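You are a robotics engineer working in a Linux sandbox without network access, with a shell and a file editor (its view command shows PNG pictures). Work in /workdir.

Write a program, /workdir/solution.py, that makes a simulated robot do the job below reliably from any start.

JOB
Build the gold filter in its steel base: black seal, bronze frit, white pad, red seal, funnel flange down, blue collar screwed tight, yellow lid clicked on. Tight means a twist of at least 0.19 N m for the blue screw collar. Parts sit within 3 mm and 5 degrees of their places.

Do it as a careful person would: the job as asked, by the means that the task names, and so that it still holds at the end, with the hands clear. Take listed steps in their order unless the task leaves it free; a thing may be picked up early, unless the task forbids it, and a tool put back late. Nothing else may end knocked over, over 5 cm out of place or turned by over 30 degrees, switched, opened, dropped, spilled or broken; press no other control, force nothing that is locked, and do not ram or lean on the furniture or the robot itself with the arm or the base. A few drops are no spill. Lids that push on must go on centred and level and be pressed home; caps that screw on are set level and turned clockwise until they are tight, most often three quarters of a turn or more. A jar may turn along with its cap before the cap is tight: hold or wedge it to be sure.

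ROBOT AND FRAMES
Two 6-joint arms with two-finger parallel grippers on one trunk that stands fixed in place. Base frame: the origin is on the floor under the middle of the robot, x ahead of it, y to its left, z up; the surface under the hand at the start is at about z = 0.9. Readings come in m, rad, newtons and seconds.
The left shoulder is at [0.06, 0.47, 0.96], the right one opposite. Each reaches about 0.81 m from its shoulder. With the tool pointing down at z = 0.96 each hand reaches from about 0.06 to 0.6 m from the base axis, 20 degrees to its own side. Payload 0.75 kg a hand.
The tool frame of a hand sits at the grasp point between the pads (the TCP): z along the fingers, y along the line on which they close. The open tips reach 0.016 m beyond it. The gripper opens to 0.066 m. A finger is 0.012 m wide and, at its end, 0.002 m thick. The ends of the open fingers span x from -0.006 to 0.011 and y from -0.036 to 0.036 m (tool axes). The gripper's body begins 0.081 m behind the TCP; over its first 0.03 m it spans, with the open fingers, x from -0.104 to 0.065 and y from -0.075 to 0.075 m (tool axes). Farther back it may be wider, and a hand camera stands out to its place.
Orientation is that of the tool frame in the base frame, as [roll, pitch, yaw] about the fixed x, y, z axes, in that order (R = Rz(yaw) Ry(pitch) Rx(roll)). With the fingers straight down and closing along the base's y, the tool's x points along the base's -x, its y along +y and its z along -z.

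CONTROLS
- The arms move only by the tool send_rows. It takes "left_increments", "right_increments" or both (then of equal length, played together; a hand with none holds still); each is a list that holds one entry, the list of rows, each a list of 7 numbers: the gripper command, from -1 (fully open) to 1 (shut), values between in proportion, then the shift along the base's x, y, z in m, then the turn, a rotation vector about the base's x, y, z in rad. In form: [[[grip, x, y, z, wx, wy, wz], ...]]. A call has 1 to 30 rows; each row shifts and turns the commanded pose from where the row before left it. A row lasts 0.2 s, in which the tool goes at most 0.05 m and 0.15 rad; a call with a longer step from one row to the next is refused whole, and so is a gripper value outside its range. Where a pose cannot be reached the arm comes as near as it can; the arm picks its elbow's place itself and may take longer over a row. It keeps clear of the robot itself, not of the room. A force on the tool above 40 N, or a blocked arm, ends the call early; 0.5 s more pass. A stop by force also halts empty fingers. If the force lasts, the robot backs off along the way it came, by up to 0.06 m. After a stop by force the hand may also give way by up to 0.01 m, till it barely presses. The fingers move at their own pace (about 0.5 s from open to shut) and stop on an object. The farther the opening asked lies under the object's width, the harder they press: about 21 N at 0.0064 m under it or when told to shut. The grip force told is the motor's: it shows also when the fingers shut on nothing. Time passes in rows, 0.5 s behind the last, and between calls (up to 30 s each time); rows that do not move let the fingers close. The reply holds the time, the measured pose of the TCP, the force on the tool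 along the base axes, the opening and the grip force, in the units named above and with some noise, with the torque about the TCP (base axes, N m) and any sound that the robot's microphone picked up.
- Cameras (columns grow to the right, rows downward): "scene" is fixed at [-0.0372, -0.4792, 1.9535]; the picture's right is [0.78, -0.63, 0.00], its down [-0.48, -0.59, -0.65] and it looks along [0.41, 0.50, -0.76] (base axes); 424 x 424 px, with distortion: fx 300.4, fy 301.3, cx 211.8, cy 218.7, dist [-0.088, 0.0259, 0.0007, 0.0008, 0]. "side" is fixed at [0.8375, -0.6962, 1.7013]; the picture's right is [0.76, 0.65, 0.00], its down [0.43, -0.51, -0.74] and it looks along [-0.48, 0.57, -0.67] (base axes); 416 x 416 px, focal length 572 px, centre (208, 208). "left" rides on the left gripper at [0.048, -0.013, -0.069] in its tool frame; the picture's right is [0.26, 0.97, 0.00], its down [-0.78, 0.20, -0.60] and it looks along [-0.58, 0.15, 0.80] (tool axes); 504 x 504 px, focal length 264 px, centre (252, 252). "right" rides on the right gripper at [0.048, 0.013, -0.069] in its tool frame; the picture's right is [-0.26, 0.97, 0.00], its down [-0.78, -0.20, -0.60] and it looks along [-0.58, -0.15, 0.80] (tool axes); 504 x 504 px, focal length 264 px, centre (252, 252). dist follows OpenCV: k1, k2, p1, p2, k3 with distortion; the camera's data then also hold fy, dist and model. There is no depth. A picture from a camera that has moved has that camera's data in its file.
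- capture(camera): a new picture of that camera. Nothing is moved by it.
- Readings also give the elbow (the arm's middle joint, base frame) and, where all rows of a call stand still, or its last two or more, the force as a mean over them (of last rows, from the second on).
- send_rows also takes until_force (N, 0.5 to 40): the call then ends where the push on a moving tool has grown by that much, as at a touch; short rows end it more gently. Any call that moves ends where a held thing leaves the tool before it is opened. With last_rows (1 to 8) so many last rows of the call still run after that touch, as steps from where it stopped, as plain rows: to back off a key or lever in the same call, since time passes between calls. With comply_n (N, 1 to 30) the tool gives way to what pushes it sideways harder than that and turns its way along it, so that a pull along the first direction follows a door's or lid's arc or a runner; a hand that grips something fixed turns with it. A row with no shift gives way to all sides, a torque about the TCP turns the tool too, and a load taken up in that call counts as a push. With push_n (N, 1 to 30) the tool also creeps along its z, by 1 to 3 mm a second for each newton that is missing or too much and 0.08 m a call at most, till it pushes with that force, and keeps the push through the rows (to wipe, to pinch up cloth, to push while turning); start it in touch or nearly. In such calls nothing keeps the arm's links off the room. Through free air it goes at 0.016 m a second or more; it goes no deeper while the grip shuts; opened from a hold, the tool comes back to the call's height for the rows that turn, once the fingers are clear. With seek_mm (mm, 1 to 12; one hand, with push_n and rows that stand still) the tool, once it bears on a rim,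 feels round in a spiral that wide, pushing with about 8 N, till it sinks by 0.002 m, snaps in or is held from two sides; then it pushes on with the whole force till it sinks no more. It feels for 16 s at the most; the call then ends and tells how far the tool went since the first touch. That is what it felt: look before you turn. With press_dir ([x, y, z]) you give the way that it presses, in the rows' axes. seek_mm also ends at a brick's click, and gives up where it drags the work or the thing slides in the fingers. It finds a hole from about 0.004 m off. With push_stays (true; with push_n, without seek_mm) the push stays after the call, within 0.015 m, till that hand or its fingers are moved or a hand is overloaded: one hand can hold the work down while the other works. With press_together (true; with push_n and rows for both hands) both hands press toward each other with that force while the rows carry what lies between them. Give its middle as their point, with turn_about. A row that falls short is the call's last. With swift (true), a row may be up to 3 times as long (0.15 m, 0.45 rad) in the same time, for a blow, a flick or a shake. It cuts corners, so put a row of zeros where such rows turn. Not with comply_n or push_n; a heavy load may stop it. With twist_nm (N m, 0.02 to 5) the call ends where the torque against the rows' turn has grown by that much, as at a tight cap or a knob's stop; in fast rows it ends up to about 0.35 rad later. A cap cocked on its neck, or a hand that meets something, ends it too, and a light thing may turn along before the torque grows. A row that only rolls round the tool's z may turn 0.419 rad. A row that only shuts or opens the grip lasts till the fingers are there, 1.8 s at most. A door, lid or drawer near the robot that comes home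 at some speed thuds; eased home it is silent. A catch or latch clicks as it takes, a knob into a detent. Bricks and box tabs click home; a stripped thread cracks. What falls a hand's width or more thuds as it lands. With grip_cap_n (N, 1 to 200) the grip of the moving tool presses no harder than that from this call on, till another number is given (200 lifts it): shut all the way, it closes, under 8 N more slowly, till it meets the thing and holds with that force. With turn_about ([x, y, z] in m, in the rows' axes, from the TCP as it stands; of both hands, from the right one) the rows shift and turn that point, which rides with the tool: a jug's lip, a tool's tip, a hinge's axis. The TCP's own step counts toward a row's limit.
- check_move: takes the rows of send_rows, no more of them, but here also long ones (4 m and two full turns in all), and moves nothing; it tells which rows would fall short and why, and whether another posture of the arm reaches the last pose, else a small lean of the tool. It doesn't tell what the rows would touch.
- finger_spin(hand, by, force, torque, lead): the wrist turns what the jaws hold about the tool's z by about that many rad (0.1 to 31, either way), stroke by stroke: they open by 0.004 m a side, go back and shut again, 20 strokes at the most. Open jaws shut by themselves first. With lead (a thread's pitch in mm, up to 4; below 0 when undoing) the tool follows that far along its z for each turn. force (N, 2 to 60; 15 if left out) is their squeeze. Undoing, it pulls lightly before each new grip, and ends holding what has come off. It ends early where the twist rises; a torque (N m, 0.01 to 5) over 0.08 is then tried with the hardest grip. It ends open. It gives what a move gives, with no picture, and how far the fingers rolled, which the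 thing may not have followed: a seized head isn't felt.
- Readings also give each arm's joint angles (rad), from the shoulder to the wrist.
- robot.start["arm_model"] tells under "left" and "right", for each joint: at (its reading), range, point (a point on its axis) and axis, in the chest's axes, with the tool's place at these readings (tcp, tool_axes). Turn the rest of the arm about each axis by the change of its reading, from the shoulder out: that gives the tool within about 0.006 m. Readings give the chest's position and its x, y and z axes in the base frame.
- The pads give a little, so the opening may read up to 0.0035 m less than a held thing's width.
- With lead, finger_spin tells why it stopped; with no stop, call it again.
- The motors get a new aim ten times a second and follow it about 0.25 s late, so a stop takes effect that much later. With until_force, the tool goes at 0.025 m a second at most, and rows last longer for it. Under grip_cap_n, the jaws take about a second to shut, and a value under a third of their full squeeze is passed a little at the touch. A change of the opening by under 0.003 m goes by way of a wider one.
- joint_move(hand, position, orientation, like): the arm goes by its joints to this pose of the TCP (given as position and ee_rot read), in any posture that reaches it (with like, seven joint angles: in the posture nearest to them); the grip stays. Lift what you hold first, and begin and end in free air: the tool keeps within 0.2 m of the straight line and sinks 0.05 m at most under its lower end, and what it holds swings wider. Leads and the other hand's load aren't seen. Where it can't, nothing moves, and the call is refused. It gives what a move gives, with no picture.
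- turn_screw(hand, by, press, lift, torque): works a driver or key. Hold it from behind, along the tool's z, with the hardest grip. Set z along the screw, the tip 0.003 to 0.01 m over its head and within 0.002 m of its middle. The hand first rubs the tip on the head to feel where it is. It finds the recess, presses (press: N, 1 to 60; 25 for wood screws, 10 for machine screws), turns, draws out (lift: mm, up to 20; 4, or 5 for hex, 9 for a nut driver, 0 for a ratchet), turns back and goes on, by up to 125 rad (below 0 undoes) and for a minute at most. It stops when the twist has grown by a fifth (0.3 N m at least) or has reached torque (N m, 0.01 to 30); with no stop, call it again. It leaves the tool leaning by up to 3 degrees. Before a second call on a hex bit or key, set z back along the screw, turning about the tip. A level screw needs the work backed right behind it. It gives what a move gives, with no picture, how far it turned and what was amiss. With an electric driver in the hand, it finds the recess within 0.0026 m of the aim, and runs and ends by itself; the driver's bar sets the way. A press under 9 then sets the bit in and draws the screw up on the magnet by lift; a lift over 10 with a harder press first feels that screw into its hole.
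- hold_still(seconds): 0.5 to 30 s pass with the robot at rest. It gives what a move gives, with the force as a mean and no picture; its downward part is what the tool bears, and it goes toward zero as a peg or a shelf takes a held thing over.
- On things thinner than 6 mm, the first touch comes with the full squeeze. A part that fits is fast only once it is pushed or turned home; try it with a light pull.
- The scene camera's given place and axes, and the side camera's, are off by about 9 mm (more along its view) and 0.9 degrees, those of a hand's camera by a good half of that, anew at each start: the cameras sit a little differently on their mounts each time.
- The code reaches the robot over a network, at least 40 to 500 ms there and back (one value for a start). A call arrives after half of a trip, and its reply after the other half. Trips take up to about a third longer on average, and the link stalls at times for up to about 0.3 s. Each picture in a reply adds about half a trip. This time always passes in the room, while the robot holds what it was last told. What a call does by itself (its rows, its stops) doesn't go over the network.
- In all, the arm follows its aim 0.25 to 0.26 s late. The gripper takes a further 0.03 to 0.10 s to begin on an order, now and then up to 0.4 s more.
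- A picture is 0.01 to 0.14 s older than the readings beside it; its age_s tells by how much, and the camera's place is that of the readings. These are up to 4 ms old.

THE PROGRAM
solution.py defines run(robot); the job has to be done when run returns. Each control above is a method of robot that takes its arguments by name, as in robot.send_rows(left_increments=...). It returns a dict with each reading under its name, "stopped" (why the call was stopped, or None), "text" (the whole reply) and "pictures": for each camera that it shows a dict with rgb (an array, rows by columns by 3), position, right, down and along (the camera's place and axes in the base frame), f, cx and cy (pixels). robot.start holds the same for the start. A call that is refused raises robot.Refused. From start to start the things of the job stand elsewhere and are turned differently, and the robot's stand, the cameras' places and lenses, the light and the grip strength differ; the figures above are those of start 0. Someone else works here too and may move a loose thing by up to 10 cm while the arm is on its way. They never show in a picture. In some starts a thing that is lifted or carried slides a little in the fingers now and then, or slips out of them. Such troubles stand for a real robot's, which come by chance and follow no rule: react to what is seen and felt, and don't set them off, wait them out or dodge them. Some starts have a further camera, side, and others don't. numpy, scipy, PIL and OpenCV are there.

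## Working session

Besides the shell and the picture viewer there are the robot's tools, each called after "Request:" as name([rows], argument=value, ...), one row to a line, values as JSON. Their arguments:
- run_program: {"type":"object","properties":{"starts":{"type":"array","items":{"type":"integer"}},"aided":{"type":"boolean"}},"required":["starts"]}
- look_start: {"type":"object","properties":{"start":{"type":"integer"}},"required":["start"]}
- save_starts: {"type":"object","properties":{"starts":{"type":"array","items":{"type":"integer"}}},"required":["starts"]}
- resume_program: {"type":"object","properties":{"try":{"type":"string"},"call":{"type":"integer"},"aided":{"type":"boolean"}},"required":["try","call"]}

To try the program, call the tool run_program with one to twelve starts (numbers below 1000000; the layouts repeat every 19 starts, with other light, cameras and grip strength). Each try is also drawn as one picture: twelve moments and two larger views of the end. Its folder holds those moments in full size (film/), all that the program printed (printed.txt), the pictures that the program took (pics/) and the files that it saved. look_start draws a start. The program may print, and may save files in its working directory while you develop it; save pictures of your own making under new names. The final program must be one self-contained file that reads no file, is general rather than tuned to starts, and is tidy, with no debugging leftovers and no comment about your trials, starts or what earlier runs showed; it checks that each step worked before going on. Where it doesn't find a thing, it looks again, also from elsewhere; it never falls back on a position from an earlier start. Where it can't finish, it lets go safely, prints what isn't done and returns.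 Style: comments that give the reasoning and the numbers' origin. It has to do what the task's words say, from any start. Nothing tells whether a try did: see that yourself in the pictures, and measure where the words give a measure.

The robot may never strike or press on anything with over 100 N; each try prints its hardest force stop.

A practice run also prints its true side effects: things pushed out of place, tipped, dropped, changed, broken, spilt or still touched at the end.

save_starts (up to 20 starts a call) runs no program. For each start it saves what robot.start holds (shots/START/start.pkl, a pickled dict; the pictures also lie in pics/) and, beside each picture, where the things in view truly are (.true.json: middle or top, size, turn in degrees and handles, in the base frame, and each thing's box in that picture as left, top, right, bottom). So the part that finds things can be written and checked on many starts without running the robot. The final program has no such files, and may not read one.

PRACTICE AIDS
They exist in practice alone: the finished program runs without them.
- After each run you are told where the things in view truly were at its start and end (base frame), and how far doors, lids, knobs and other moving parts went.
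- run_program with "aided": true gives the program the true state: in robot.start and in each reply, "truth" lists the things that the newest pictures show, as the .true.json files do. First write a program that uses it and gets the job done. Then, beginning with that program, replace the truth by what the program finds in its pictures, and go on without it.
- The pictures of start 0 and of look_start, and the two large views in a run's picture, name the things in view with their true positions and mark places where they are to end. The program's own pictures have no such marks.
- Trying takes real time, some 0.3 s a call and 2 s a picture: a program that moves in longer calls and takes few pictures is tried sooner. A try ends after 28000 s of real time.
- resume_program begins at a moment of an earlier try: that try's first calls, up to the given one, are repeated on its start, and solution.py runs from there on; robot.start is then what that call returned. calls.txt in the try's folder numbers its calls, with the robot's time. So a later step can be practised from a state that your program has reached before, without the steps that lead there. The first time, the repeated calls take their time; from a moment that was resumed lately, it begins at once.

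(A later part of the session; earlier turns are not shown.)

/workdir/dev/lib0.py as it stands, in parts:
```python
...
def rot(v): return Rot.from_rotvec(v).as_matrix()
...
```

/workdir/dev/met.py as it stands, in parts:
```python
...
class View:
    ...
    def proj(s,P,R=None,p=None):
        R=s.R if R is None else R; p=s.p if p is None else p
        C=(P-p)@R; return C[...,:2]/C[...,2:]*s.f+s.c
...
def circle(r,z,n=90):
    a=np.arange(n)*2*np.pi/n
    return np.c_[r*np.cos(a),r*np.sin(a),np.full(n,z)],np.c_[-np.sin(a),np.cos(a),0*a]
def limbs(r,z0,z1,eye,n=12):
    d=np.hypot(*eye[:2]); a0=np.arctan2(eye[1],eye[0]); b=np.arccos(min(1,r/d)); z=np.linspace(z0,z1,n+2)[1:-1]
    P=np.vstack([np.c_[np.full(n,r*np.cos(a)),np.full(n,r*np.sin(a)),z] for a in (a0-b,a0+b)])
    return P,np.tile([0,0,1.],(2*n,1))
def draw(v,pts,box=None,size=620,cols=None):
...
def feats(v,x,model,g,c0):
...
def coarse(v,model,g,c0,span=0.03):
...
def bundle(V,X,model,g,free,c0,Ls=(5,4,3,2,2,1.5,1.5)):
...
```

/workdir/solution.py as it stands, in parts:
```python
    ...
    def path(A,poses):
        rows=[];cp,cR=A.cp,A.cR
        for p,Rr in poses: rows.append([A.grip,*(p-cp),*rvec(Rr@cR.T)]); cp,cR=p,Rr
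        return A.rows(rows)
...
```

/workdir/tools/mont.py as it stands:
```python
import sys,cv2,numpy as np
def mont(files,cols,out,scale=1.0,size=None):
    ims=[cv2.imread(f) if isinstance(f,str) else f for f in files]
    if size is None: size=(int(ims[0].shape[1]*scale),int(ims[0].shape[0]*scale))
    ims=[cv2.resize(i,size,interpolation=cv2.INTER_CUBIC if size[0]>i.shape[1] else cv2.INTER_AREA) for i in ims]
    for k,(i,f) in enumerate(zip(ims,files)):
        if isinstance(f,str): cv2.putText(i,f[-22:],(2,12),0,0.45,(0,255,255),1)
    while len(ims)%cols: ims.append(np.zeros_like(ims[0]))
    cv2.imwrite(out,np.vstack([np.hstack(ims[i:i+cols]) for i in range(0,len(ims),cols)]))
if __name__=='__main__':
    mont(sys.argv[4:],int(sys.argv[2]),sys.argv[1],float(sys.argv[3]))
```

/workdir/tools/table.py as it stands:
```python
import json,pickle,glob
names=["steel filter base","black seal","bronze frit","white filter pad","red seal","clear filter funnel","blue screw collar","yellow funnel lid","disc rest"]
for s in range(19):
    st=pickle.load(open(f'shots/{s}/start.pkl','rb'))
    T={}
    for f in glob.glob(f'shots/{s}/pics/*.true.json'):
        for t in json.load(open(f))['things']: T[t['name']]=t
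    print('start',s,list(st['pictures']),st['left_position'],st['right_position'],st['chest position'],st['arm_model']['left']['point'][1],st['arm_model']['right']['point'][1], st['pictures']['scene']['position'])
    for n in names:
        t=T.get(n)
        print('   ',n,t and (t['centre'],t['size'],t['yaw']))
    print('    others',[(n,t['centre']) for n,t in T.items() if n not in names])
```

View /workdir/start0/pics/000_side.png

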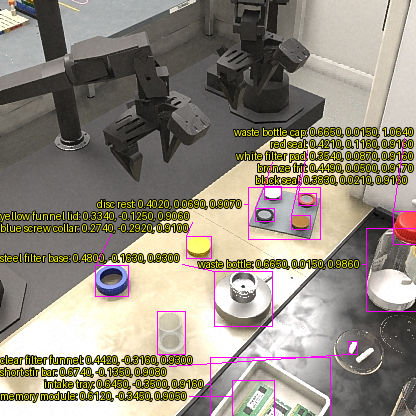

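```bash
cd /workdir; python tools/table.py | grep -v others | awk 'NR<=20'; cat /tmp/b.py | head -60; python - <<'E'
import pickle
log=pickle.load(open('runs/003_start0/log.pkl','rb'))
P=[e for e in log if e['kind']=='pic']
for i,e in enumerate(P): print(i,e['tag'],e['r']['right_position'],e['r']['right_ee_rot'])
print(P[0]['truth'])
E
```

```text
start 0 ['scene', 'right', 'left', 'side'] [0.2782, 0.0783, 1.1214] [0.2947, -0.1949, 1.1225] [-0.0, 0.0, 0.96] [0.06, 0.47, 0.0] [0.06, -0.47, 0.0] [-0.0372 -0.4792  1.9535]
    steel filter base ([0.48, -0.163, 0.93], [0.1, 0.122, 0.06], -7.0)
    black seal ([0.383, 0.021, 0.916], [0.037, 0.037, 0.003], -67.0)
    bronze frit ([0.449, 0.05, 0.917], [0.037, 0.037, 0.004], -67.0)
    white filter pad ([0.354, 0.087, 0.916], [0.037, 0.037, 0.002], -67.0)
    red seal ([0.421, 0.116, 0.916], [0.037, 0.037, 0.003], -67.0)
    clear filter funnel ([0.442, -0.316, 0.93], [0.045, 0.045, 0.06], 70.0)
    blue screw collar ([0.274, -0.292, 0.91], [0.057, 0.057, 0.02], 30.0)
    yellow funnel lid ([0.334, -0.125, 0.906], [0.047, 0.047, 0.012], 96.0)
    disc rest ([0.402, 0.069, 0.907], [0.125, 0.125, 0.015], -67.0)
start 1 ['scene', 'right', 'left', 'side'] [0.303, 0.1826, 1.1214] [0.2838, -0.0536, 1.1206] [0.0001, -0.0, 0.9598] [0.06, 0.47, 0.0] [0.06, -0.47, 0.0] [-0.9292  1.4447  2.0888]
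    steel filter base ([0.325, 0.036, 0.93], [0.1, 0.122, 0.06], -91.0)
    black seal ([0.284, 0.18, 0.916], [0.037, 0.037, 0.003], -111.0)
    bronze frit ([0.352, 0.154, 0.917], [0.037, 0.037, 0.004], -111.0)
    white filter pad ([0.31, 0.247, 0.916], [0.037, 0.037, 0.002], -111.0)
    red seal ([0.378, 0.222, 0.916], [0.037, 0.037, 0.003], -111.0)
    clear filter funnel ([0.357, -0.274, 0.93], [0.045, 0.045, 0.06], -127.0)
    blue screw collar ([0.466, -0.169, 0.91], [0.057, 0.057, 0.02], -150.0)
    yellow funnel lid ([0.3, -0.06, 0.906], [0.047, 0.047, 0.012], -180.0)
    disc rest ([0.331, 0.201, 0.907], [0.125, 0.125, 0.015], -111.0)
import sys; sys.path[:0]=['/workdir/dev','/workdir/tools']
from fing import *
import io,contextlib
names=["black seal","bronze frit","white filter pad","red seal"]
def mk(T):
    c=np.mean([T[n]['centre'][:2] for n in names],0)
    P=np.array([T[n]['centre'][:2] for n in names])-c
    Q=np.array([[1,-1],[1,1],[-1,-1],[-1,1]])*0.036
    a=np.angle(np.sum((P[:,0]+1j*P[:,1])*np.conj(Q[:,0]+1j*Q[:,1]))); return np.r_[c,0.9],a,np.abs(P[:,0]+1j*P[:,1]).mean()/2**.5*2
g=dict(r=.0185,ri=.0135,h0=.003,h1=.004,h2=.002,h3=.003,s=.036)
res={}
for run,st in (('004_start3',3),('004_start8',8)):
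    log=[e for e in pickle.load(open(f'runs/{run}/log.pkl','rb')) if e['kind']=='pic' and e['tag'] in('post','step')]
    T={t['name']:t for t in log[0]['truth']}; c0,a,sp=mk(T); print(c0,np.degrees(a),sp)
    def model(g,eye):
        F=[]
        for k,qq in enumerate([[1,-1],[1,1],[-1,-1],[-1,1]]):
            o=rot([0,0,a])@np.r_[np.array(qq)*g['s'],0]; z=.015+g[f'h{k}']; e=eye-o
            P,Tn=circle(g['r'],z,40); near=(P[:,:2]*(e[:2]-P[:,:2])).sum(1)>0
            if k!=2: P[near,2]=.015
            F.append((P+o,Tn))
            if k in (0,3):
                P,Tn=circle(g['ri'],z,32); far=(P[:,:2]*(e[:2]-P[:,:2])).sum(1)<0; P[far,2]=.015; F.append((P+o,Tn))
        return F,[]
    import met
    V=[View(e['pic']) for e in log]; X=[]
    for v,e in zip(V,log):
        x=coarse(v,model,g,c0) if e['tag']=='post' else X[-1]
        for rep in range(2):
          for L in (8,6,4,3,2,1.5):
            uv,n,ok=cat(feats(v,x,model,g,c0)); d,w=v.match(uv,n,L); ok&=w>10
            J=np.stack([((cat(feats(v,x+np.eye(6)[k]*1e-6,model,g,c0))[0]-uv)*n).sum(1)/1e-6 for k in range(6)],1)[ok]; B=d[ok]; dx=np.zeros(6)
            pr=np.array([1/.03]*3+[1/.1]*3)**2
            for it in range(5):
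                w=1/(1+((B-J@dx)/(L/4))**2)/0.5**2; dx=np.linalg.solve(J.T@(J*w[:,None])+np.diag(pr),J.T@(w*B)-pr*x)
            x=x+dx
        X.append(x); Ro=rot(x[3:]); pc=Ro.T@(v.p-c0-x[:3])+c0; Rc=Ro.T@v.R; e['pc']=pc; e['Rc']=Rc
        if e['tag']=='post': print(e['side'],np.array(e['r'][e['side']+'_joint angles'])[J6],'dp',((pc-v.p)*1000).round(1),'dR',np.degrees(rvec(Rc@v.R.T)).round(2),'in tool',np.degrees(rpy(e['r'][e['side']+'_ee_rot']).T@rvec(Rc@v.R.T)).round(2),np.median(abs(B-J@dx)).round(2))
        e['pic']=dict(e['pic'],rgb=None)
    res[st]=log
pickle.dump(res,open('/tmp/poses.pkl','wb'))
0 steel filter base [0.4779, -0.1634, 1.0757] [3.131, 0.332, -2.505]
1 steel filter base [0.4782, -0.1641, 1.027] [3.133, 0.169, -2.506]
2 steel filter base [0.4784, -0.163, 0.9923] [3.129, -0.01, -2.506]
3 steel filter base [0.4797, -0.1625, 0.9836] [3.128, 0.321, -2.51]
4 steel filter base [0.4787, -0.1627, 0.9795] [3.126, 0.674, -2.51]
5 steel filter base [0.4777, -0.1618, 0.985] [3.126, 0.939, -2.503]
6 steel filter base [0.4777, -0.166, 1.0558] [3.131, 0.511, -2.513]
7 steel filter base [0.478, -0.1643, 1.0083] [3.116, 0.173, -1.719]
8 steel filter base [0.4794, -0.1656, 1.0081] [3.14, 0.169, 2.976]
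9 steel filter base [0.4808, -0.1622, 1.0485] [3.129, 0.323, -2.51]
10 clear filter funnel [0.444, -0.3136, 1.0556] [3.126, -0.01, -2.759]
11 clear filter funnel [0.4409, -0.3152, 0.9984] [3.128, -0.005, -2.758]
12 clear filter funnel [0.4414, -0.3159, 0.9902] [3.126, 0.421, -2.759]
13 clear filter funnel [0.4143, -0.328, 0.9871] [3.128, 0.597, -2.76]
14 clear filter funnel [0.4134, -0.3256, 0.9927] [3.119, 0.946, -2.765]
15 clear filter funnel [0.4407, -0.3178, 1.0587] [3.128, -0.007, -2.758]
16 blue screw collar [0.2738, -0.2934, 1.0406] [3.127, -0.009, -2.45]
17 blue screw collar [0.2722, -0.294, 0.9658] [3.129, 0.007, -2.452]
18 blue screw collar [0.2735, -0.2939, 0.961] [3.129, 0.428, -2.452]
19 blue screw collar [0.2708, -0.2944, 1.0607] [3.127, -0.003, -2.449]
20 yellow funnel lid [0.3323, -0.1267, 1.0509] [3.128, -0.009, -2.248]
21 yellow funnel lid [0.3332, -0.1253, 0.9554] [3.128, 0.0, -2.244]
22 yellow funnel lid [0.3327, -0.1267, 0.9465] [3.128, 0.415, -2.236]
23 yellow funnel lid [0.3331, -0.126, 0.9476] [3.126, 0.679, -2.239]
24 yellow funnel lid [0.3327, -0.1271, 1.0505] [3.124, 0.342, -2.236]
25 black seal [0.3817, 0.0161, 1.0325] [3.129, 0.508, -2.154]
26 black seal [0.3821, 0.0185, 0.9595] [3.129, 0.436, -2.154]
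27 black seal [0.3819, 0.0194, 0.9431] [3.128, 0.752, -2.151]
28 black seal [0.3832, 0.0182, 1.0333] [3.131, 0.513, -2.15]
29 grip [0.383, 0.0183, 1.033] [3.131, 0.509, -2.15]
30 grip [0.3833, 0.0183, 1.033] [3.133, 0.51, -2.148]
31 grip [0.3831, 0.0189, 1.0332] [3.13, 0.511, -2.15]
32 grip [0.3834, 0.0189, 1.0332] [3.131, 0.511, -2.15]
[{'name': 'steel filter base', 'centre': [0.48, -0.163, 0.93], 'size': [0.1, 0.122, 0.06], 'yaw': -7.0, 'tilt': 0, 'foot_top_z': [0.9, 0.96]}, {'name': 'black seal', 'centre': [0.383, 0.021, 0.916], 'size': [0.037, 0.037, 0.003], 'yaw': -67.0, 'tilt': 0, 'foot_top_z': [0.915, 0.918]}, {'name': 'bronze frit', 'centre': [0.449, 0.05, 0.917], 'size': [0.037, 0.037, 0.004], 'yaw': -67.0, 'tilt': 0, 'foot_top_z': [0.915, 0.919]}, {'name': 'white filter pad', 'centre': [0.354, 0.087, 0.916], 'size': [0.037, 0.037, 0.002], 'yaw': -67.0, 'tilt': 0, 'foot_top_z': [0.915, 0.917]}, {'name': 'red seal', 'centre': [0.421, 0.116, 0.916], 'size': [0.037, 0.037, 0.003], 'yaw': -67.0, 'tilt': 0, 'foot_top_z': [0.915, 0.918]}, {'name': 'clear filter funnel', 'centre': [0.442, -0.316, 0.93], 'size': [0.045, 0.045, 0.06], 'yaw': 70.0, 'tilt': 0, 'foot_top_z': [0.9, 0.96]}, {'name': 'blue screw collar', 'centre': [0.274, -0.292, 0.91], 'size': [0.057, 0.057, 0.02], 'yaw': 30.0, 'tilt': 0, 'foot_top_z': [0.9, 0.92]}, {'name': 'yellow funnel lid', 'centre': [0.334, -0.125, 0.906], 'size': [0.047, 0.047, 0.012], 'yaw': 96.0, 'tilt': 0, 'foot_top_z': [0.9, 0.912]}, {'name': 'waste bottle cap', 'centre': [0.665, 0.015, 1.064], 'size': [0.052, 0.052, 0.025], 'yaw': -90.0, 'tilt': 0, 'foot_top_z': [1.051, 1.076]}, {'name': 'short stir bar', 'centre': [0.674, -0.135, 0.908], 'size': [0.025, 0.008, 0.008], 'yaw': -82.0, 'tilt': 0, 'foot_top_z': [0.904, 0.912]}, {'name':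 'hood light switch', 'centre': [0.459, 0.25, 1.3], 'moves': 'turns', 'axis': [0.0, 1.0, 0.0], 'pivot': [0.461, 0.25, 1.3], 'now': 14.0, 'shut_open': [-14.0, 14.0]}, {'name': 'glass dish', 'centre': [0.685, -0.135, 0.907], 'size': [0.076, 0.076, 0.015], 'yaw': -90.0, 'tilt': 0, 'foot_top_z': [0.9, 0.915]}, {'name': 'long stir bar', 'centre': [0.696, -0.135, 0.908], 'size': [0.038, 0.008, 0.008], 'yaw': -102.0, 'tilt': 0, 'foot_top_z': [0.904, 0.912]}, {'name': 'waste bottle', 'centre': [0.665, 0.015, 0.986], 'size': [0.086, 0.086, 0.172], 'yaw': -90.0, 'tilt': 0, 'foot_top_z': [0.9, 1.072]}, {'name': 'memory module', 'centre': [0.612, -0.345, 0.905], 'size': [0.133, 0.03, 0.002], 'yaw': -85.0, 'tilt': 0, 'foot_top_z': [0.904, 0.906]}, {'name': 'disc rest', 'centre': [0.402, 0.069, 0.907], 'size': [0.125, 0.125, 0.015], 'yaw': -67.0, 'tilt': 0, 'foot_top_z': [0.9, 0.915]}]
```

```bash
cd /workdir; python - <<'E'
import pickle,sys
sys.path[:0]=['dev','tools']
from mont import mont
log=pickle.load(open('runs/003_start0/log.pkl','rb'))
P=[e for e in log if e['kind']=='pic']
mont([P[i]['pic']['rgb'][:,:,::-1].copy() for i in (0,2,4,11,12,14,17,18,22)],3,'view/a.png')
E
```

```text
(no output)
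```

View /workdir/view/a.png

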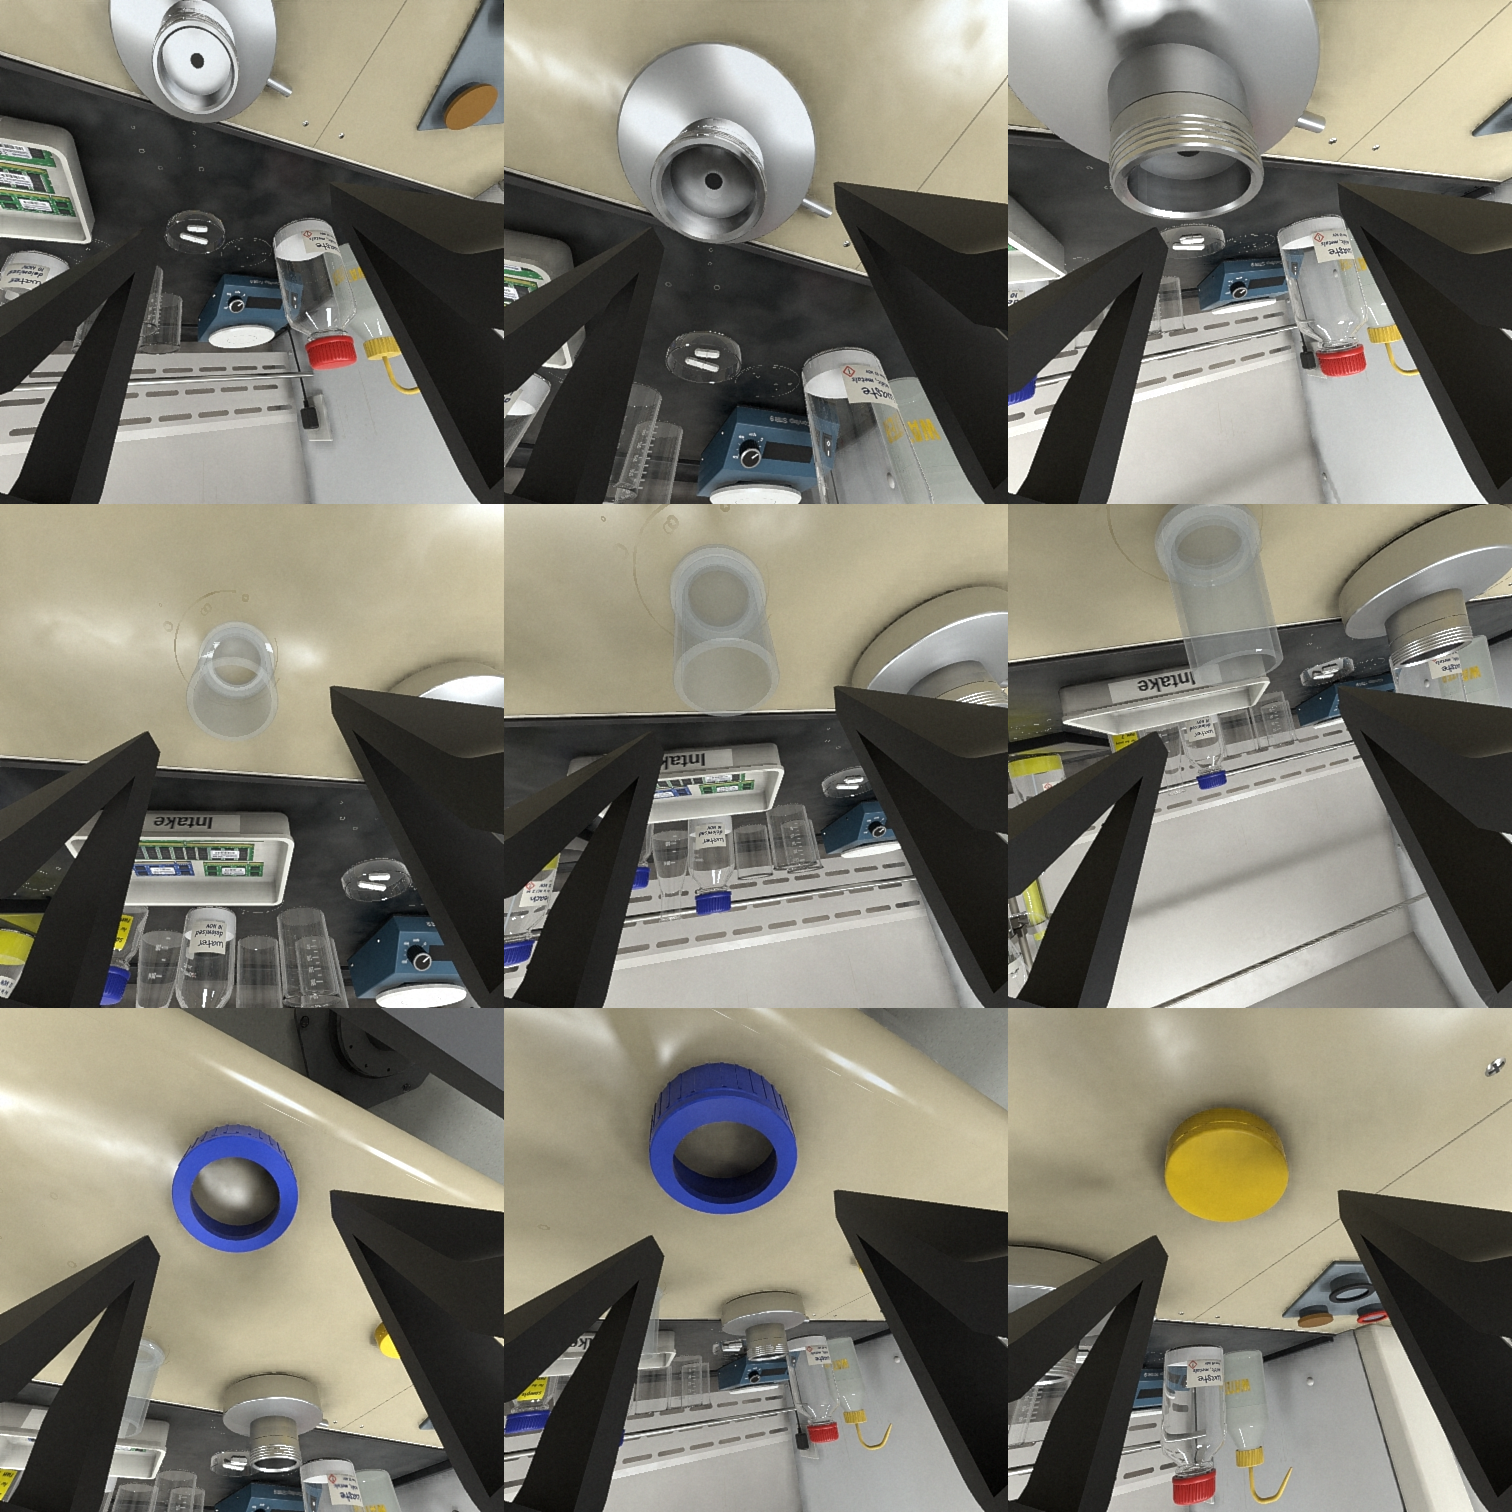

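```bash
cd /workdir; python - <<'E'
import pickle,sys,cv2,numpy as np
sys.path[:0]=['dev','tools']
from mont import mont
log=pickle.load(open('runs/003_start0/log.pkl','rb'))
P=[e for e in log if e['kind']=='pic']
def crop(i,cx,cy,w,st=True):
    im=P[i]['pic']['rgb'][:,:,::-1].copy(); k=600/w
    o=cv2.warpAffine(im,np.array([[k,0,300-k*cx],[0,k,300-k*cy]]),(600,600),flags=cv2.INTER_CUBIC).astype(float)
    if st: 
        m=np.median(o,axis=(0,1)); o=(o-m)*3+128
    return np.clip(o,0,255).astype(np.uint8)
mont([crop(12,220,125,190),crop(13,205,85,190),crop(14,210,85,190),crop(18,220,130,180,False)],2,'view/a.png')
E
```

```text
(no output)
```

View /workdir/view/a.png

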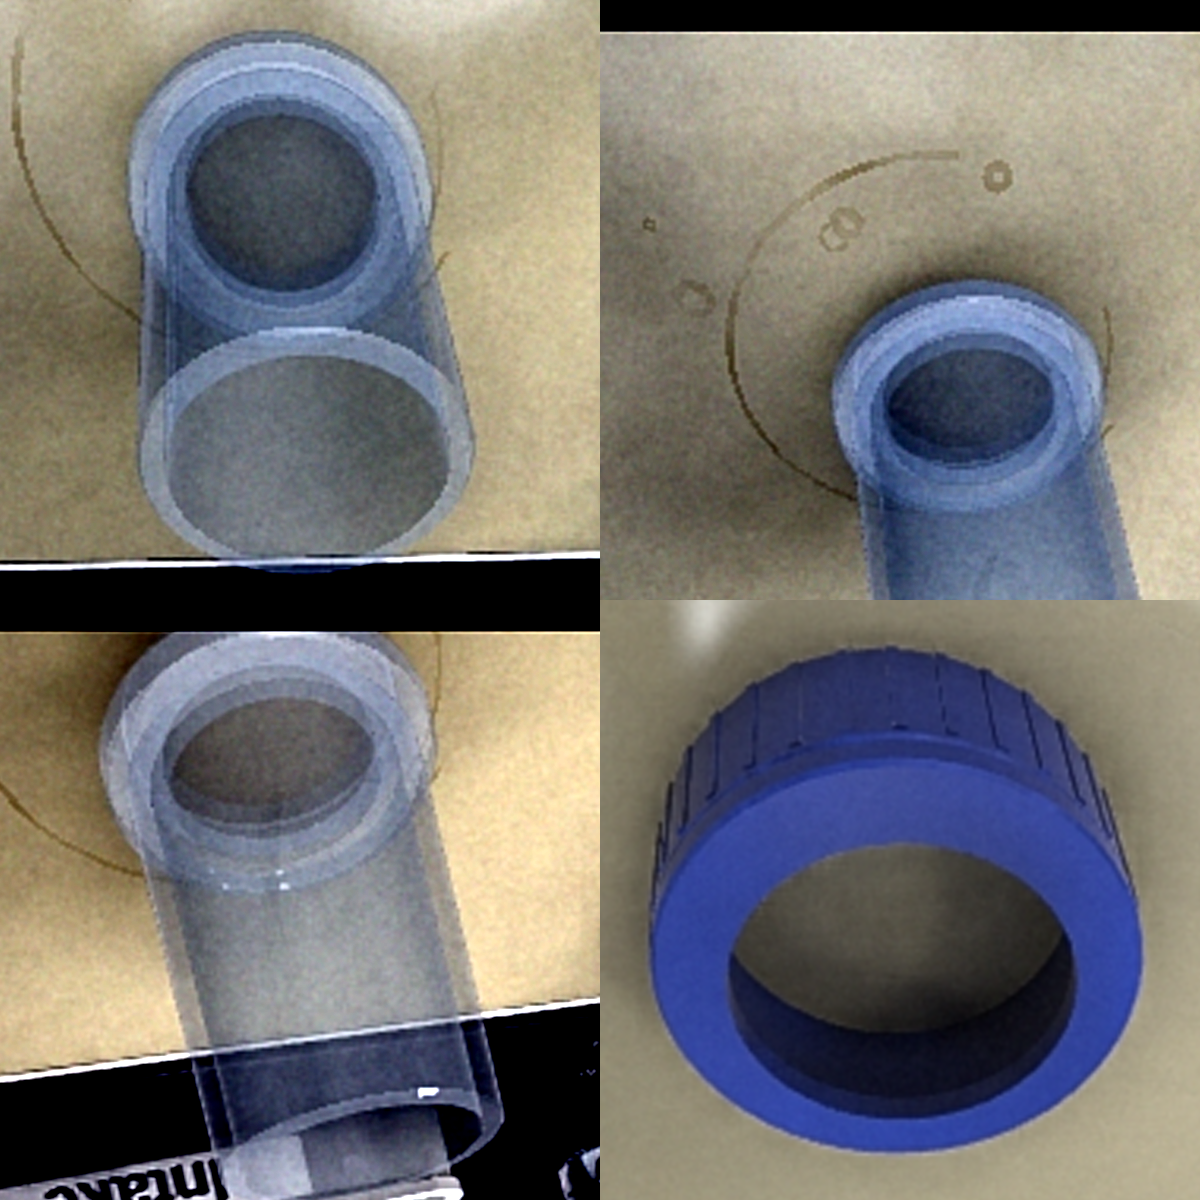

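```bash
cd /workdir; cat > /tmp/m2.py <<'E'
import sys; sys.path[:0]=['/workdir/dev','/workdir/tools']
from met import *; from mont import mont
log=pickle.load(open('runs/003_start0/log.pkl','rb'))
P=[e for e in log if e['kind']=='pic']
def funnel(g,eye):
    F=[circle(g['ro'],.06),circle(g['ri'],.06),circle(.0225,g['z1']),circle(g['rb'],g['z2'])]
    A,T=circle(g['rb'],0); F.append((A,T))
    A,T=circle(.0225,g['z0']); F.append((A[:40],T[:40]))
    a0=np.arctan2(eye[1],eye[0])+np.linspace(-1.1,1.1,40); F[-1]=(np.c_[.0225*np.cos(a0),.0225*np.sin(a0),np.full(40,g['z0'])],np.c_[-np.sin(a0),np.cos(a0),0*a0])
    F.append(limbs(g['ro'],.02,.05,eye))
    return F,[]
g=dict(ro=.018,ri=.0155,rb=.0135,z0=.004,z1=.007,z2=.007)
c0=np.array([.442,-.316,.9]); idx=[10,11,12,14,15]
V=[View(P[i]['pic']) for i in idx]; X=[coarse(v,funnel,g,c0) for v in V]
X,g=bundle(V,X,funnel,g,[],c0,Ls=(4,3,3,2))
X,g=bundle(V,X,funnel,g,list(g),c0,Ls=(3,3,2,2,2,1.5,1.5,1.5))
for x in X: print(x[:3]*1000,np.degrees(x[3:]))
ims=[]
for v,x in list(zip(V,X))[1:4]:
    m=np.median(v.rgb[:250],axis=(0,1)); v.rgb=np.clip((v.rgb-m)*2.5+128,0,255).astype(np.uint8)
    ims.append(draw(v,[u[ok] for u,n,ok in feats(v,x,funnel,g,c0)],size=500))
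def collar(g,eye):
    F=[circle(g['rt'],.02),circle(g['ri'],.02),circle(g['ri'],g['zl']),circle(g['rb'],0),circle(.0282,0),circle(.0282,g['zr']),limbs(.0283,0.002,.016,eye,5)]
    return F,[(g['rb'],.0282,0,g['zr']),(g['ri'],g['rt'],g['zl'],.02)]
g=dict(rt=.027,ri=.019,zl=.0165,rb=.0245,zr=.017)
c0=np.array([.274,-.292,.9]); idx=[16,17,18,19]
V=[View(P[i]['pic']) for i in idx]; X=[coarse(v,collar,g,c0) for v in V]
X,g=bundle(V,X,collar,g,[],c0,Ls=(4,3,3,2))
X,g=bundle(V,X,collar,g,list(g),c0,Ls=(3,3,2,2,2,1.5,1.5,1.5))
for x in X: print(x[:3]*1000,np.degrees(x[3:]))
for v,x in list(zip(V,X))[1:3]: ims.append(draw(v,[u[ok] for u,n,ok in feats(v,x,collar,g,c0)],size=500))
def lid(g,eye):
    return [circle(g['rt'],g['h']),circle(.0233,0),limbs(.0233,0.001,.009,eye,4)],[(0,.0233,0,.0095),(0,g['rt'],0,g['h'])]
g=dict(rt=.0228,h=.012)
c0=np.array([.334,-.125,.9]); idx=[20,21,22,23,24]
V=[View(P[i]['pic']) for i in idx]; X=[coarse(v,lid,g,c0) for v in V]
X,g=bundle(V,X,lid,g,list(g),c0,Ls=(4,3,3,2,2,2,1.5,1.5,1.5))
for x in X: print(x[:3]*1000,np.degrees(x[3:]))
for v,x in list(zip(V,X))[3:4]: ims.append(draw(v,[u[ok] for u,n,ok in feats(v,x,lid,g,c0)],size=500))
mont(ims,3,'view/a.png')
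E
python /tmp/m2.py
```

```text
median res 0.6859860883220763 {'ro': 18.0, 'ri': 15.5, 'rb': 13.5, 'z0': 4.0, 'z1': 7.0, 'z2': 7.0}
median res 0.35694511696041453 {'ro': np.float64(18.72), 'ri': np.float64(15.98), 'rb': np.float64(14.69), 'z0': np.float64(1.26), 'z1': np.float64(4.3), 'z2': np.float64(3.76)}
[-1.7843 -8.6754  0.6802] [-1.2821 -0.1195 -0.    ]
[-0.041  -7.7353  3.4405] [ 0.7096 -0.4644 -0.    ]
[ 0.5793 -8.4712  2.0263] [-0.0678 -2.1463  0.    ]
[-0.3868 -5.1151 -1.6651] [ 1.5694 -1.6809 -0.    ]
[-1.7782 -8.2299  0.132 ] [-1.1773 -0.2482 -0.    ]
median res 0.6238907291693466 {'rt': 27.0, 'ri': 19.0, 'zl': 16.5, 'rb': 24.5, 'zr': 17.0}
median res 0.21950433855974288 {'rt': np.float64(27.77), 'ri': np.float64(20.0), 'zl': np.float64(16.33), 'rb': np.float64(23.48), 'zr': np.float64(16.67)}
[ -0.6629 -10.2971   6.9251] [-0.5036  1.3382 -0.    ]
[ 1.3591 -8.6937  5.3187] [-0.2641  1.2303  0.    ]
[ 1.0457 -9.6866  2.0714] [-0.5832  0.7179 -0.    ]
[ -1.1612 -10.5981   7.2514] [-0.6431  1.097  -0.    ]
median res 0.12425766826828485 {'rt': np.float64(23.04), 'h': np.float64(11.01)}
[  2.0028 -10.3369   7.3842] [ 4.6022 -5.4528  0.    ]
[ 3.7881 -8.6663  5.8098] [-0.07    1.2365 -0.    ]
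[ 4.0243 -8.8155  2.796 ] [-0.9535  1.0971  0.    ]
[ 4.1006 -8.5019  0.9357] [-1.4512  0.9162  0.    ]
[  2.3609 -11.9332   4.3144] [-1.0009  0.5992  0.    ]
```

View /workdir/view/a.png

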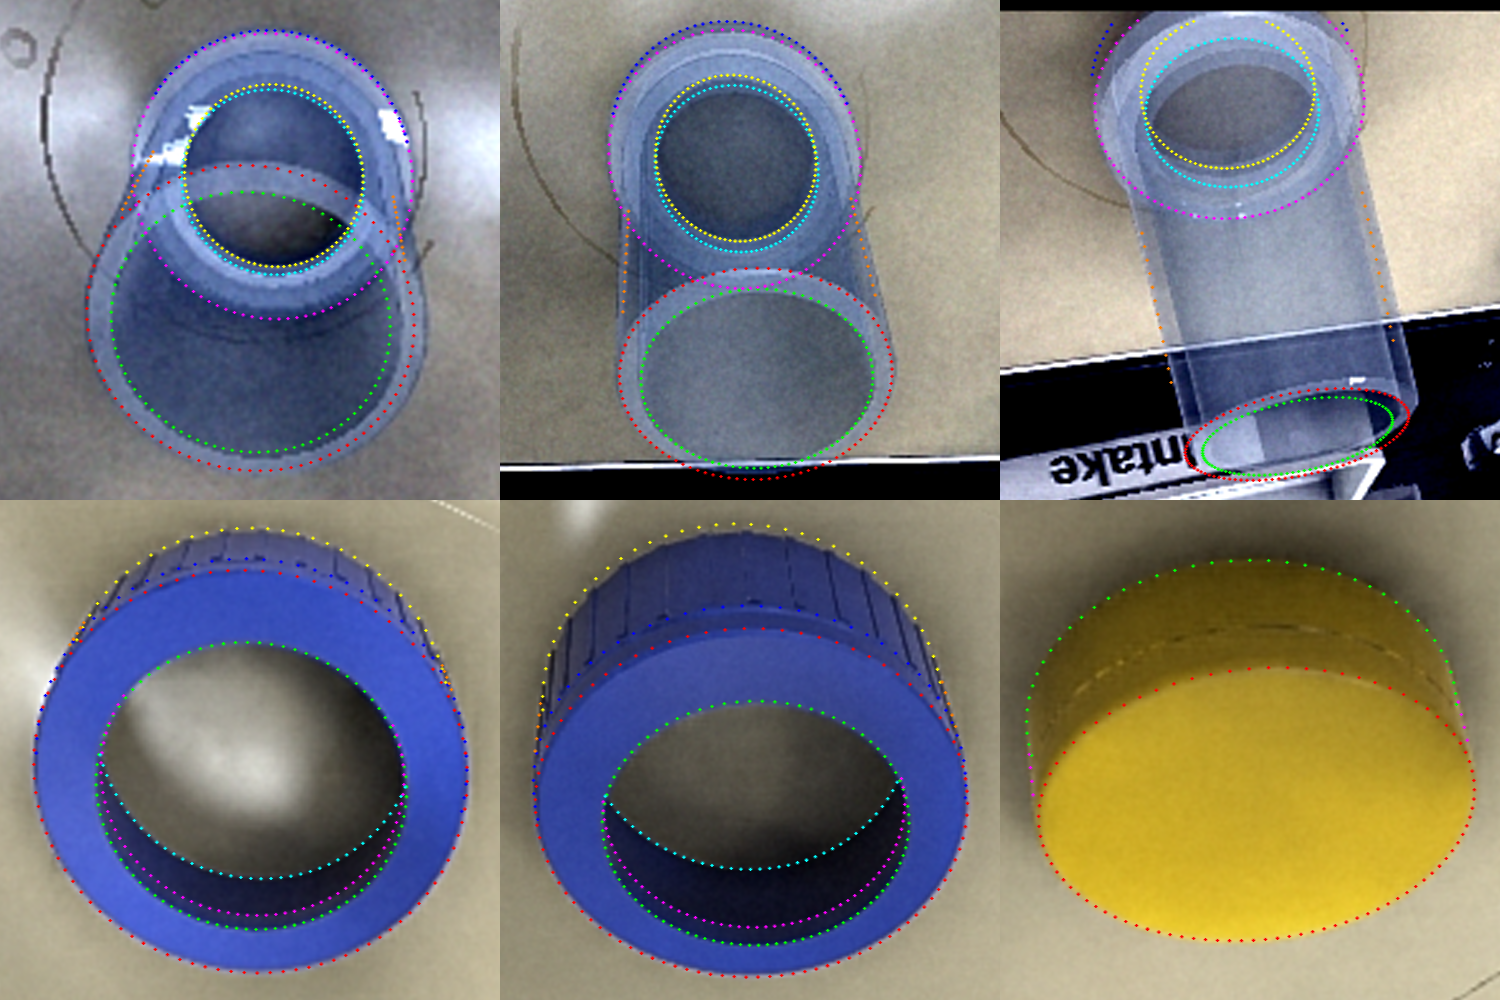

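```bash
cd /workdir; python - <<'E'
import re
s=open('/tmp/m2.py').read()
s=s.replace("g=dict(ro=.018,ri=.0155,rb=.0135,z0=.004,z1=.007,z2=.007)","g=dict(ro=.0194,ri=.0166,rb=.015,z0=.003,z1=.006,z2=.005)")
s=s.replace("circle(.0282,0),circle(.0282,g['zr'])","circle(g['rr'],g['z0']),circle(g['rr'],g['zr'])").replace("g=dict(rt=.027,ri=.019,zl=.0165,rb=.0245,zr=.017)","g=dict(rt=.0277,ri=.02,zl=.0165,rb=.024,zr=.017,rr=.028,z0=0.001)")
s=s.replace("limbs(.0283,0.002,.016,eye,5)","limbs(.0285,0.002,.016,eye,5)").replace("(g['rb'],.0282,0,g['zr'])","(g['rb'],g['rr'],0,g['zr'])").replace("collar,g,list(g)","collar,g,['ri','zl','rb','zr','rr','z0']")
open('/tmp/m2.py','w').write(s)
E
python /tmp/m2.py | head -13
```

```text
median res 0.48000319020417787 {'ro': 19.4, 'ri': 16.6, 'rb': 15.0, 'z0': 3.0, 'z1': 6.0, 'z2': 5.0}
median res 0.26842225361575545 {'ro': np.float64(19.22), 'ri': np.float64(16.79), 'rb': np.float64(14.67), 'z0': np.float64(3.07), 'z1': np.float64(2.98), 'z2': np.float64(4.36)}
[-2.1146 -8.5973  3.1514] [-0.133  0.541 -0.   ]
[-0.0715 -7.7596  3.28  ] [-0.0209 -0.2759  0.    ]
[ 1.8682 -8.3695  0.0478] [-0.1622 -1.732  -0.    ]
[ 4.791  -4.226  -3.4702] [-0.5256 -1.054  -0.    ]
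[-2.2063 -8.1963  2.8988] [0.0626 0.4751 0.    ]
median res 0.2698052122093242 {'rt': 27.7, 'ri': 20.0, 'zl': 16.5, 'rb': 24.0, 'zr': 17.0, 'rr': 28.0, 'z0': 1.0}
median res 0.20045620175268256 {'rt': 27.7, 'ri': np.float64(20.0), 'zl': np.float64(16.35), 'rb': np.float64(23.48), 'zr': np.float64(18.4), 'rr': np.float64(28.19), 'z0': np.float64(2.08)}
[ -0.7136 -10.3192   7.0376] [-0.588   1.5003 -0.    ]
[ 1.2557 -8.7379  5.5039] [-0.3178  1.3046 -0.    ]
[ 1.1143 -9.6676  1.9806] [-0.5628  0.5001 -0.    ]
[ -1.221  -10.6481   7.3287] [-0.8154  1.3066 -0.    ]
```

View /workdir/view/a.png

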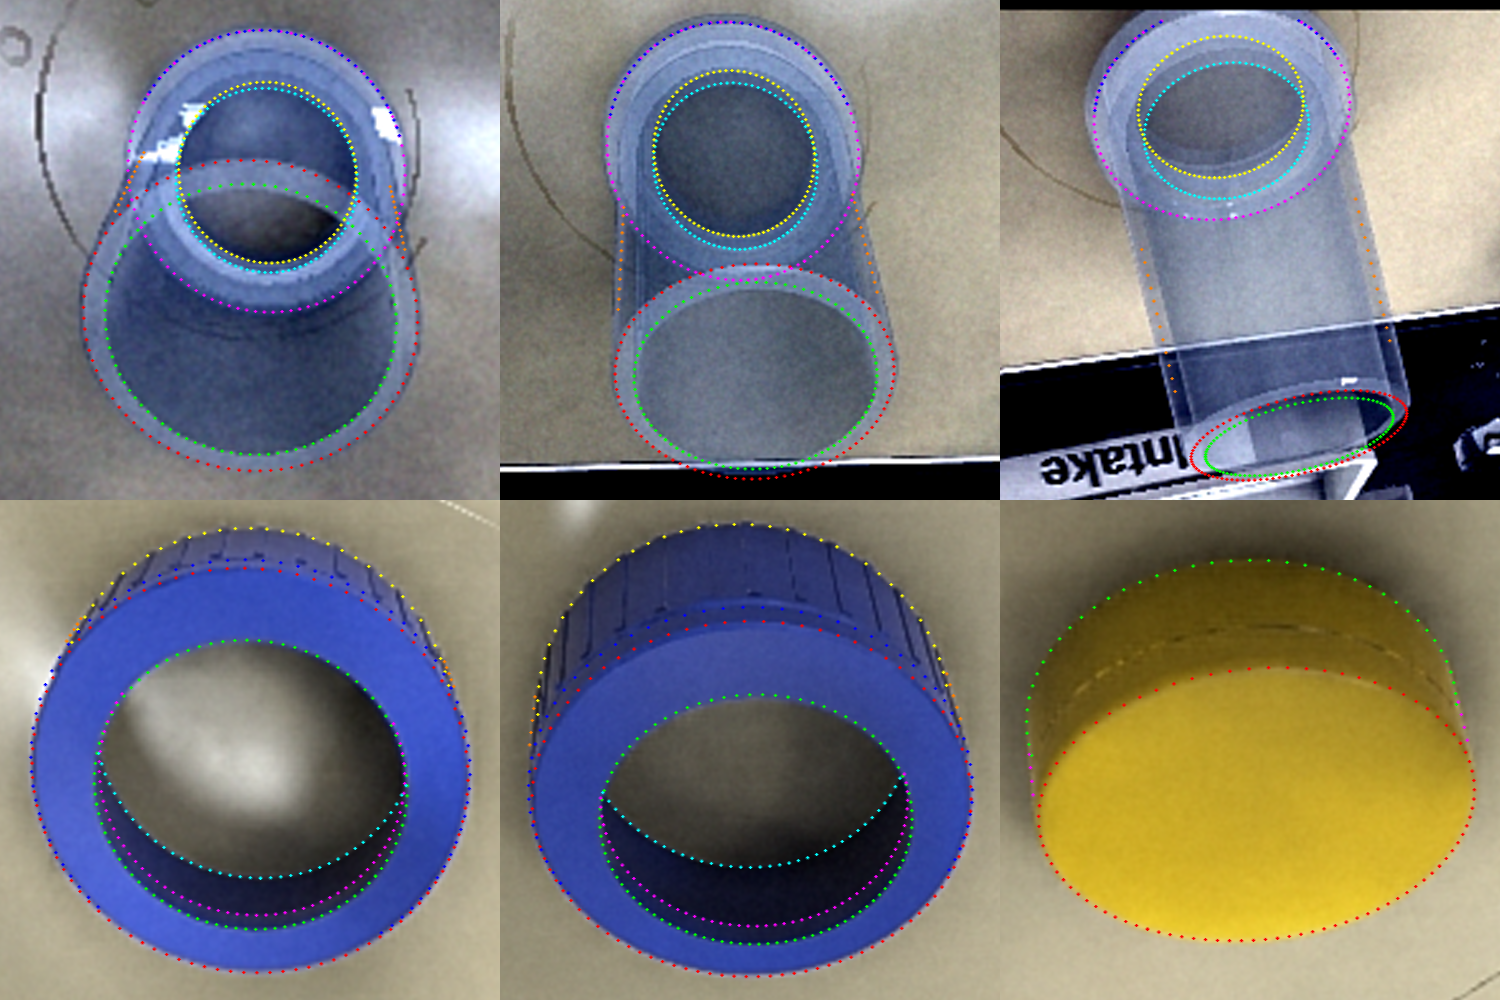

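```bash
cd /workdir; cat > /tmp/m3.py <<'E'
import sys; sys.path[:0]=['/workdir/dev','/workdir/tools']
from met import *; from mont import mont
log=pickle.load(open('runs/003_start0/log.pkl','rb'))
P=[e for e in log if e['kind']=='pic']
def arc(r,z,eye,a,b,n=40):
    a0=np.arctan2(eye[1],eye[0])+np.linspace(a,b,n); return np.c_[r*np.cos(a0),r*np.sin(a0),np.full(n,z)],np.c_[-np.sin(a0),np.cos(a0),0*a0]
def funnel(g,eye):
    F=[circle(g['ro'],.06),circle(g['ri'],.06),arc(g['rf'],g['z1'],eye,1.7,4.58),arc(g['rb'],g['z2'],eye,-1.3,1.3),arc(g['rb'],0,eye,1.8,4.5),arc(g['rf'],g['z0'],eye,-1.2,1.2),limbs(g['ro'],.025,.055,eye,20)]
    return F,[]
g=dict(ro=.0195,ri=.0168,rb=.015,z0=.002,z1=.005,z2=.005,rf=.023)
c0=np.array([.442,-.316,.9]); idx=[11,12,14,13]
V=[View(P[i]['pic']) for i in idx]
for v in V:
    L=np.log(v.img+4); v.img=np.dstack([L.mean(2)*100,((L[...,0]+L[...,1])/2-L[...,2])*300,0*L[...,0]]).astype(np.float32)
X=[coarse(v,funnel,g,c0) for v in V]
X,g=bundle(V,X,funnel,g,[],c0,Ls=(4,3,3,2))
X,g=bundle(V,X,funnel,g,list(g),c0,Ls=(3,3,3,3,2,2,2,1.5,1.5,1.5))
for x in X: print(x[:3]*1000,np.degrees(x[3:]))
rs=np.arange(10,26,.1); zs=np.arange(-3,13,.1); S=np.zeros((2,len(zs),len(rs)))
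a=np.linspace(0,2*np.pi,120,endpoint=False)
for v,x in zip(V,X):
    gx=cv2.Sobel(v.img,-1,1,0)/8; gy=cv2.Sobel(v.img,-1,0,1)/8; Ro=rot(x[3:]); c=c0+x[:3]
    for j,z in enumerate(zs):
        Pt=np.stack([rs[:,None]*np.cos(a),rs[:,None]*np.sin(a),z+0*rs[:,None]*a],-1)/1000
        uv=v.proj(Pt@Ro.T+c).astype(np.float32); t=np.roll(uv,-1,1)-np.roll(uv,1,1); t/=np.linalg.norm(t,axis=2)[...,None]
        gg=cv2.remap(gx,uv,None,cv2.INTER_LINEAR)*t[...,1:]-cv2.remap(gy,uv,None,cv2.INTER_LINEAR)*t[...,:1]
        S[0,j]+=np.minimum(np.linalg.norm(gg,axis=2),8).mean(1)
ims=[]
for v,x in list(zip(V,X))[0:3]:
    m=np.median(v.rgb[:250],axis=(0,1)); v.rgb=np.clip((v.rgb-m)*2.5+128,0,255).astype(np.uint8)
    ims.append(draw(v,[u[ok] for u,n,ok in feats(v,x,funnel,g,c0)],size=600))
im=cv2.resize(cv2.applyColorMap((255*(S[0]-S[0].min())/np.ptp(S[0])).astype(np.uint8)[::-1],cv2.COLORMAP_INFERNO),(600,600))
for r in range(10,26,2): cv2.putText(im,str(r),(int((r-10)/16*600),595),0,.5,(255,255,255),1)
for z in range(-2,13,2): cv2.putText(im,str(z),(0,int(600-(z+3)/16*600)),0,.5,(255,255,255),1)
mont(ims+[im],2,'view/a.png')
E
python /tmp/m3.py
```

```text
median res 0.5366084751513658 {'ro': 19.5, 'ri': 16.8, 'rb': 15.0, 'z0': 2.0, 'z1': 5.0, 'z2': 5.0, 'rf': 23.0}
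median res 0.2728567955872975 {'ro': np.float64(21.56), 'ri': np.float64(18.21), 'rb': np.float64(15.67), 'z0': np.float64(0.46), 'z1': np.float64(4.22), 'z2': np.float64(4.79), 'rf': np.float64(24.08)}
[ 2.8003 -7.8977 -6.445 ] [-0.1125  1.5609  0.    ]
[ 5.2676 -7.966  -6.3188] [-0.577   1.1032  0.    ]
[ 9.0278 -3.2732 -7.2025] [-0.7168  0.5378  0.    ]
[ 6.3483 -6.1861 -5.4131] [-1.0106  2.7333 -0.    ]
```

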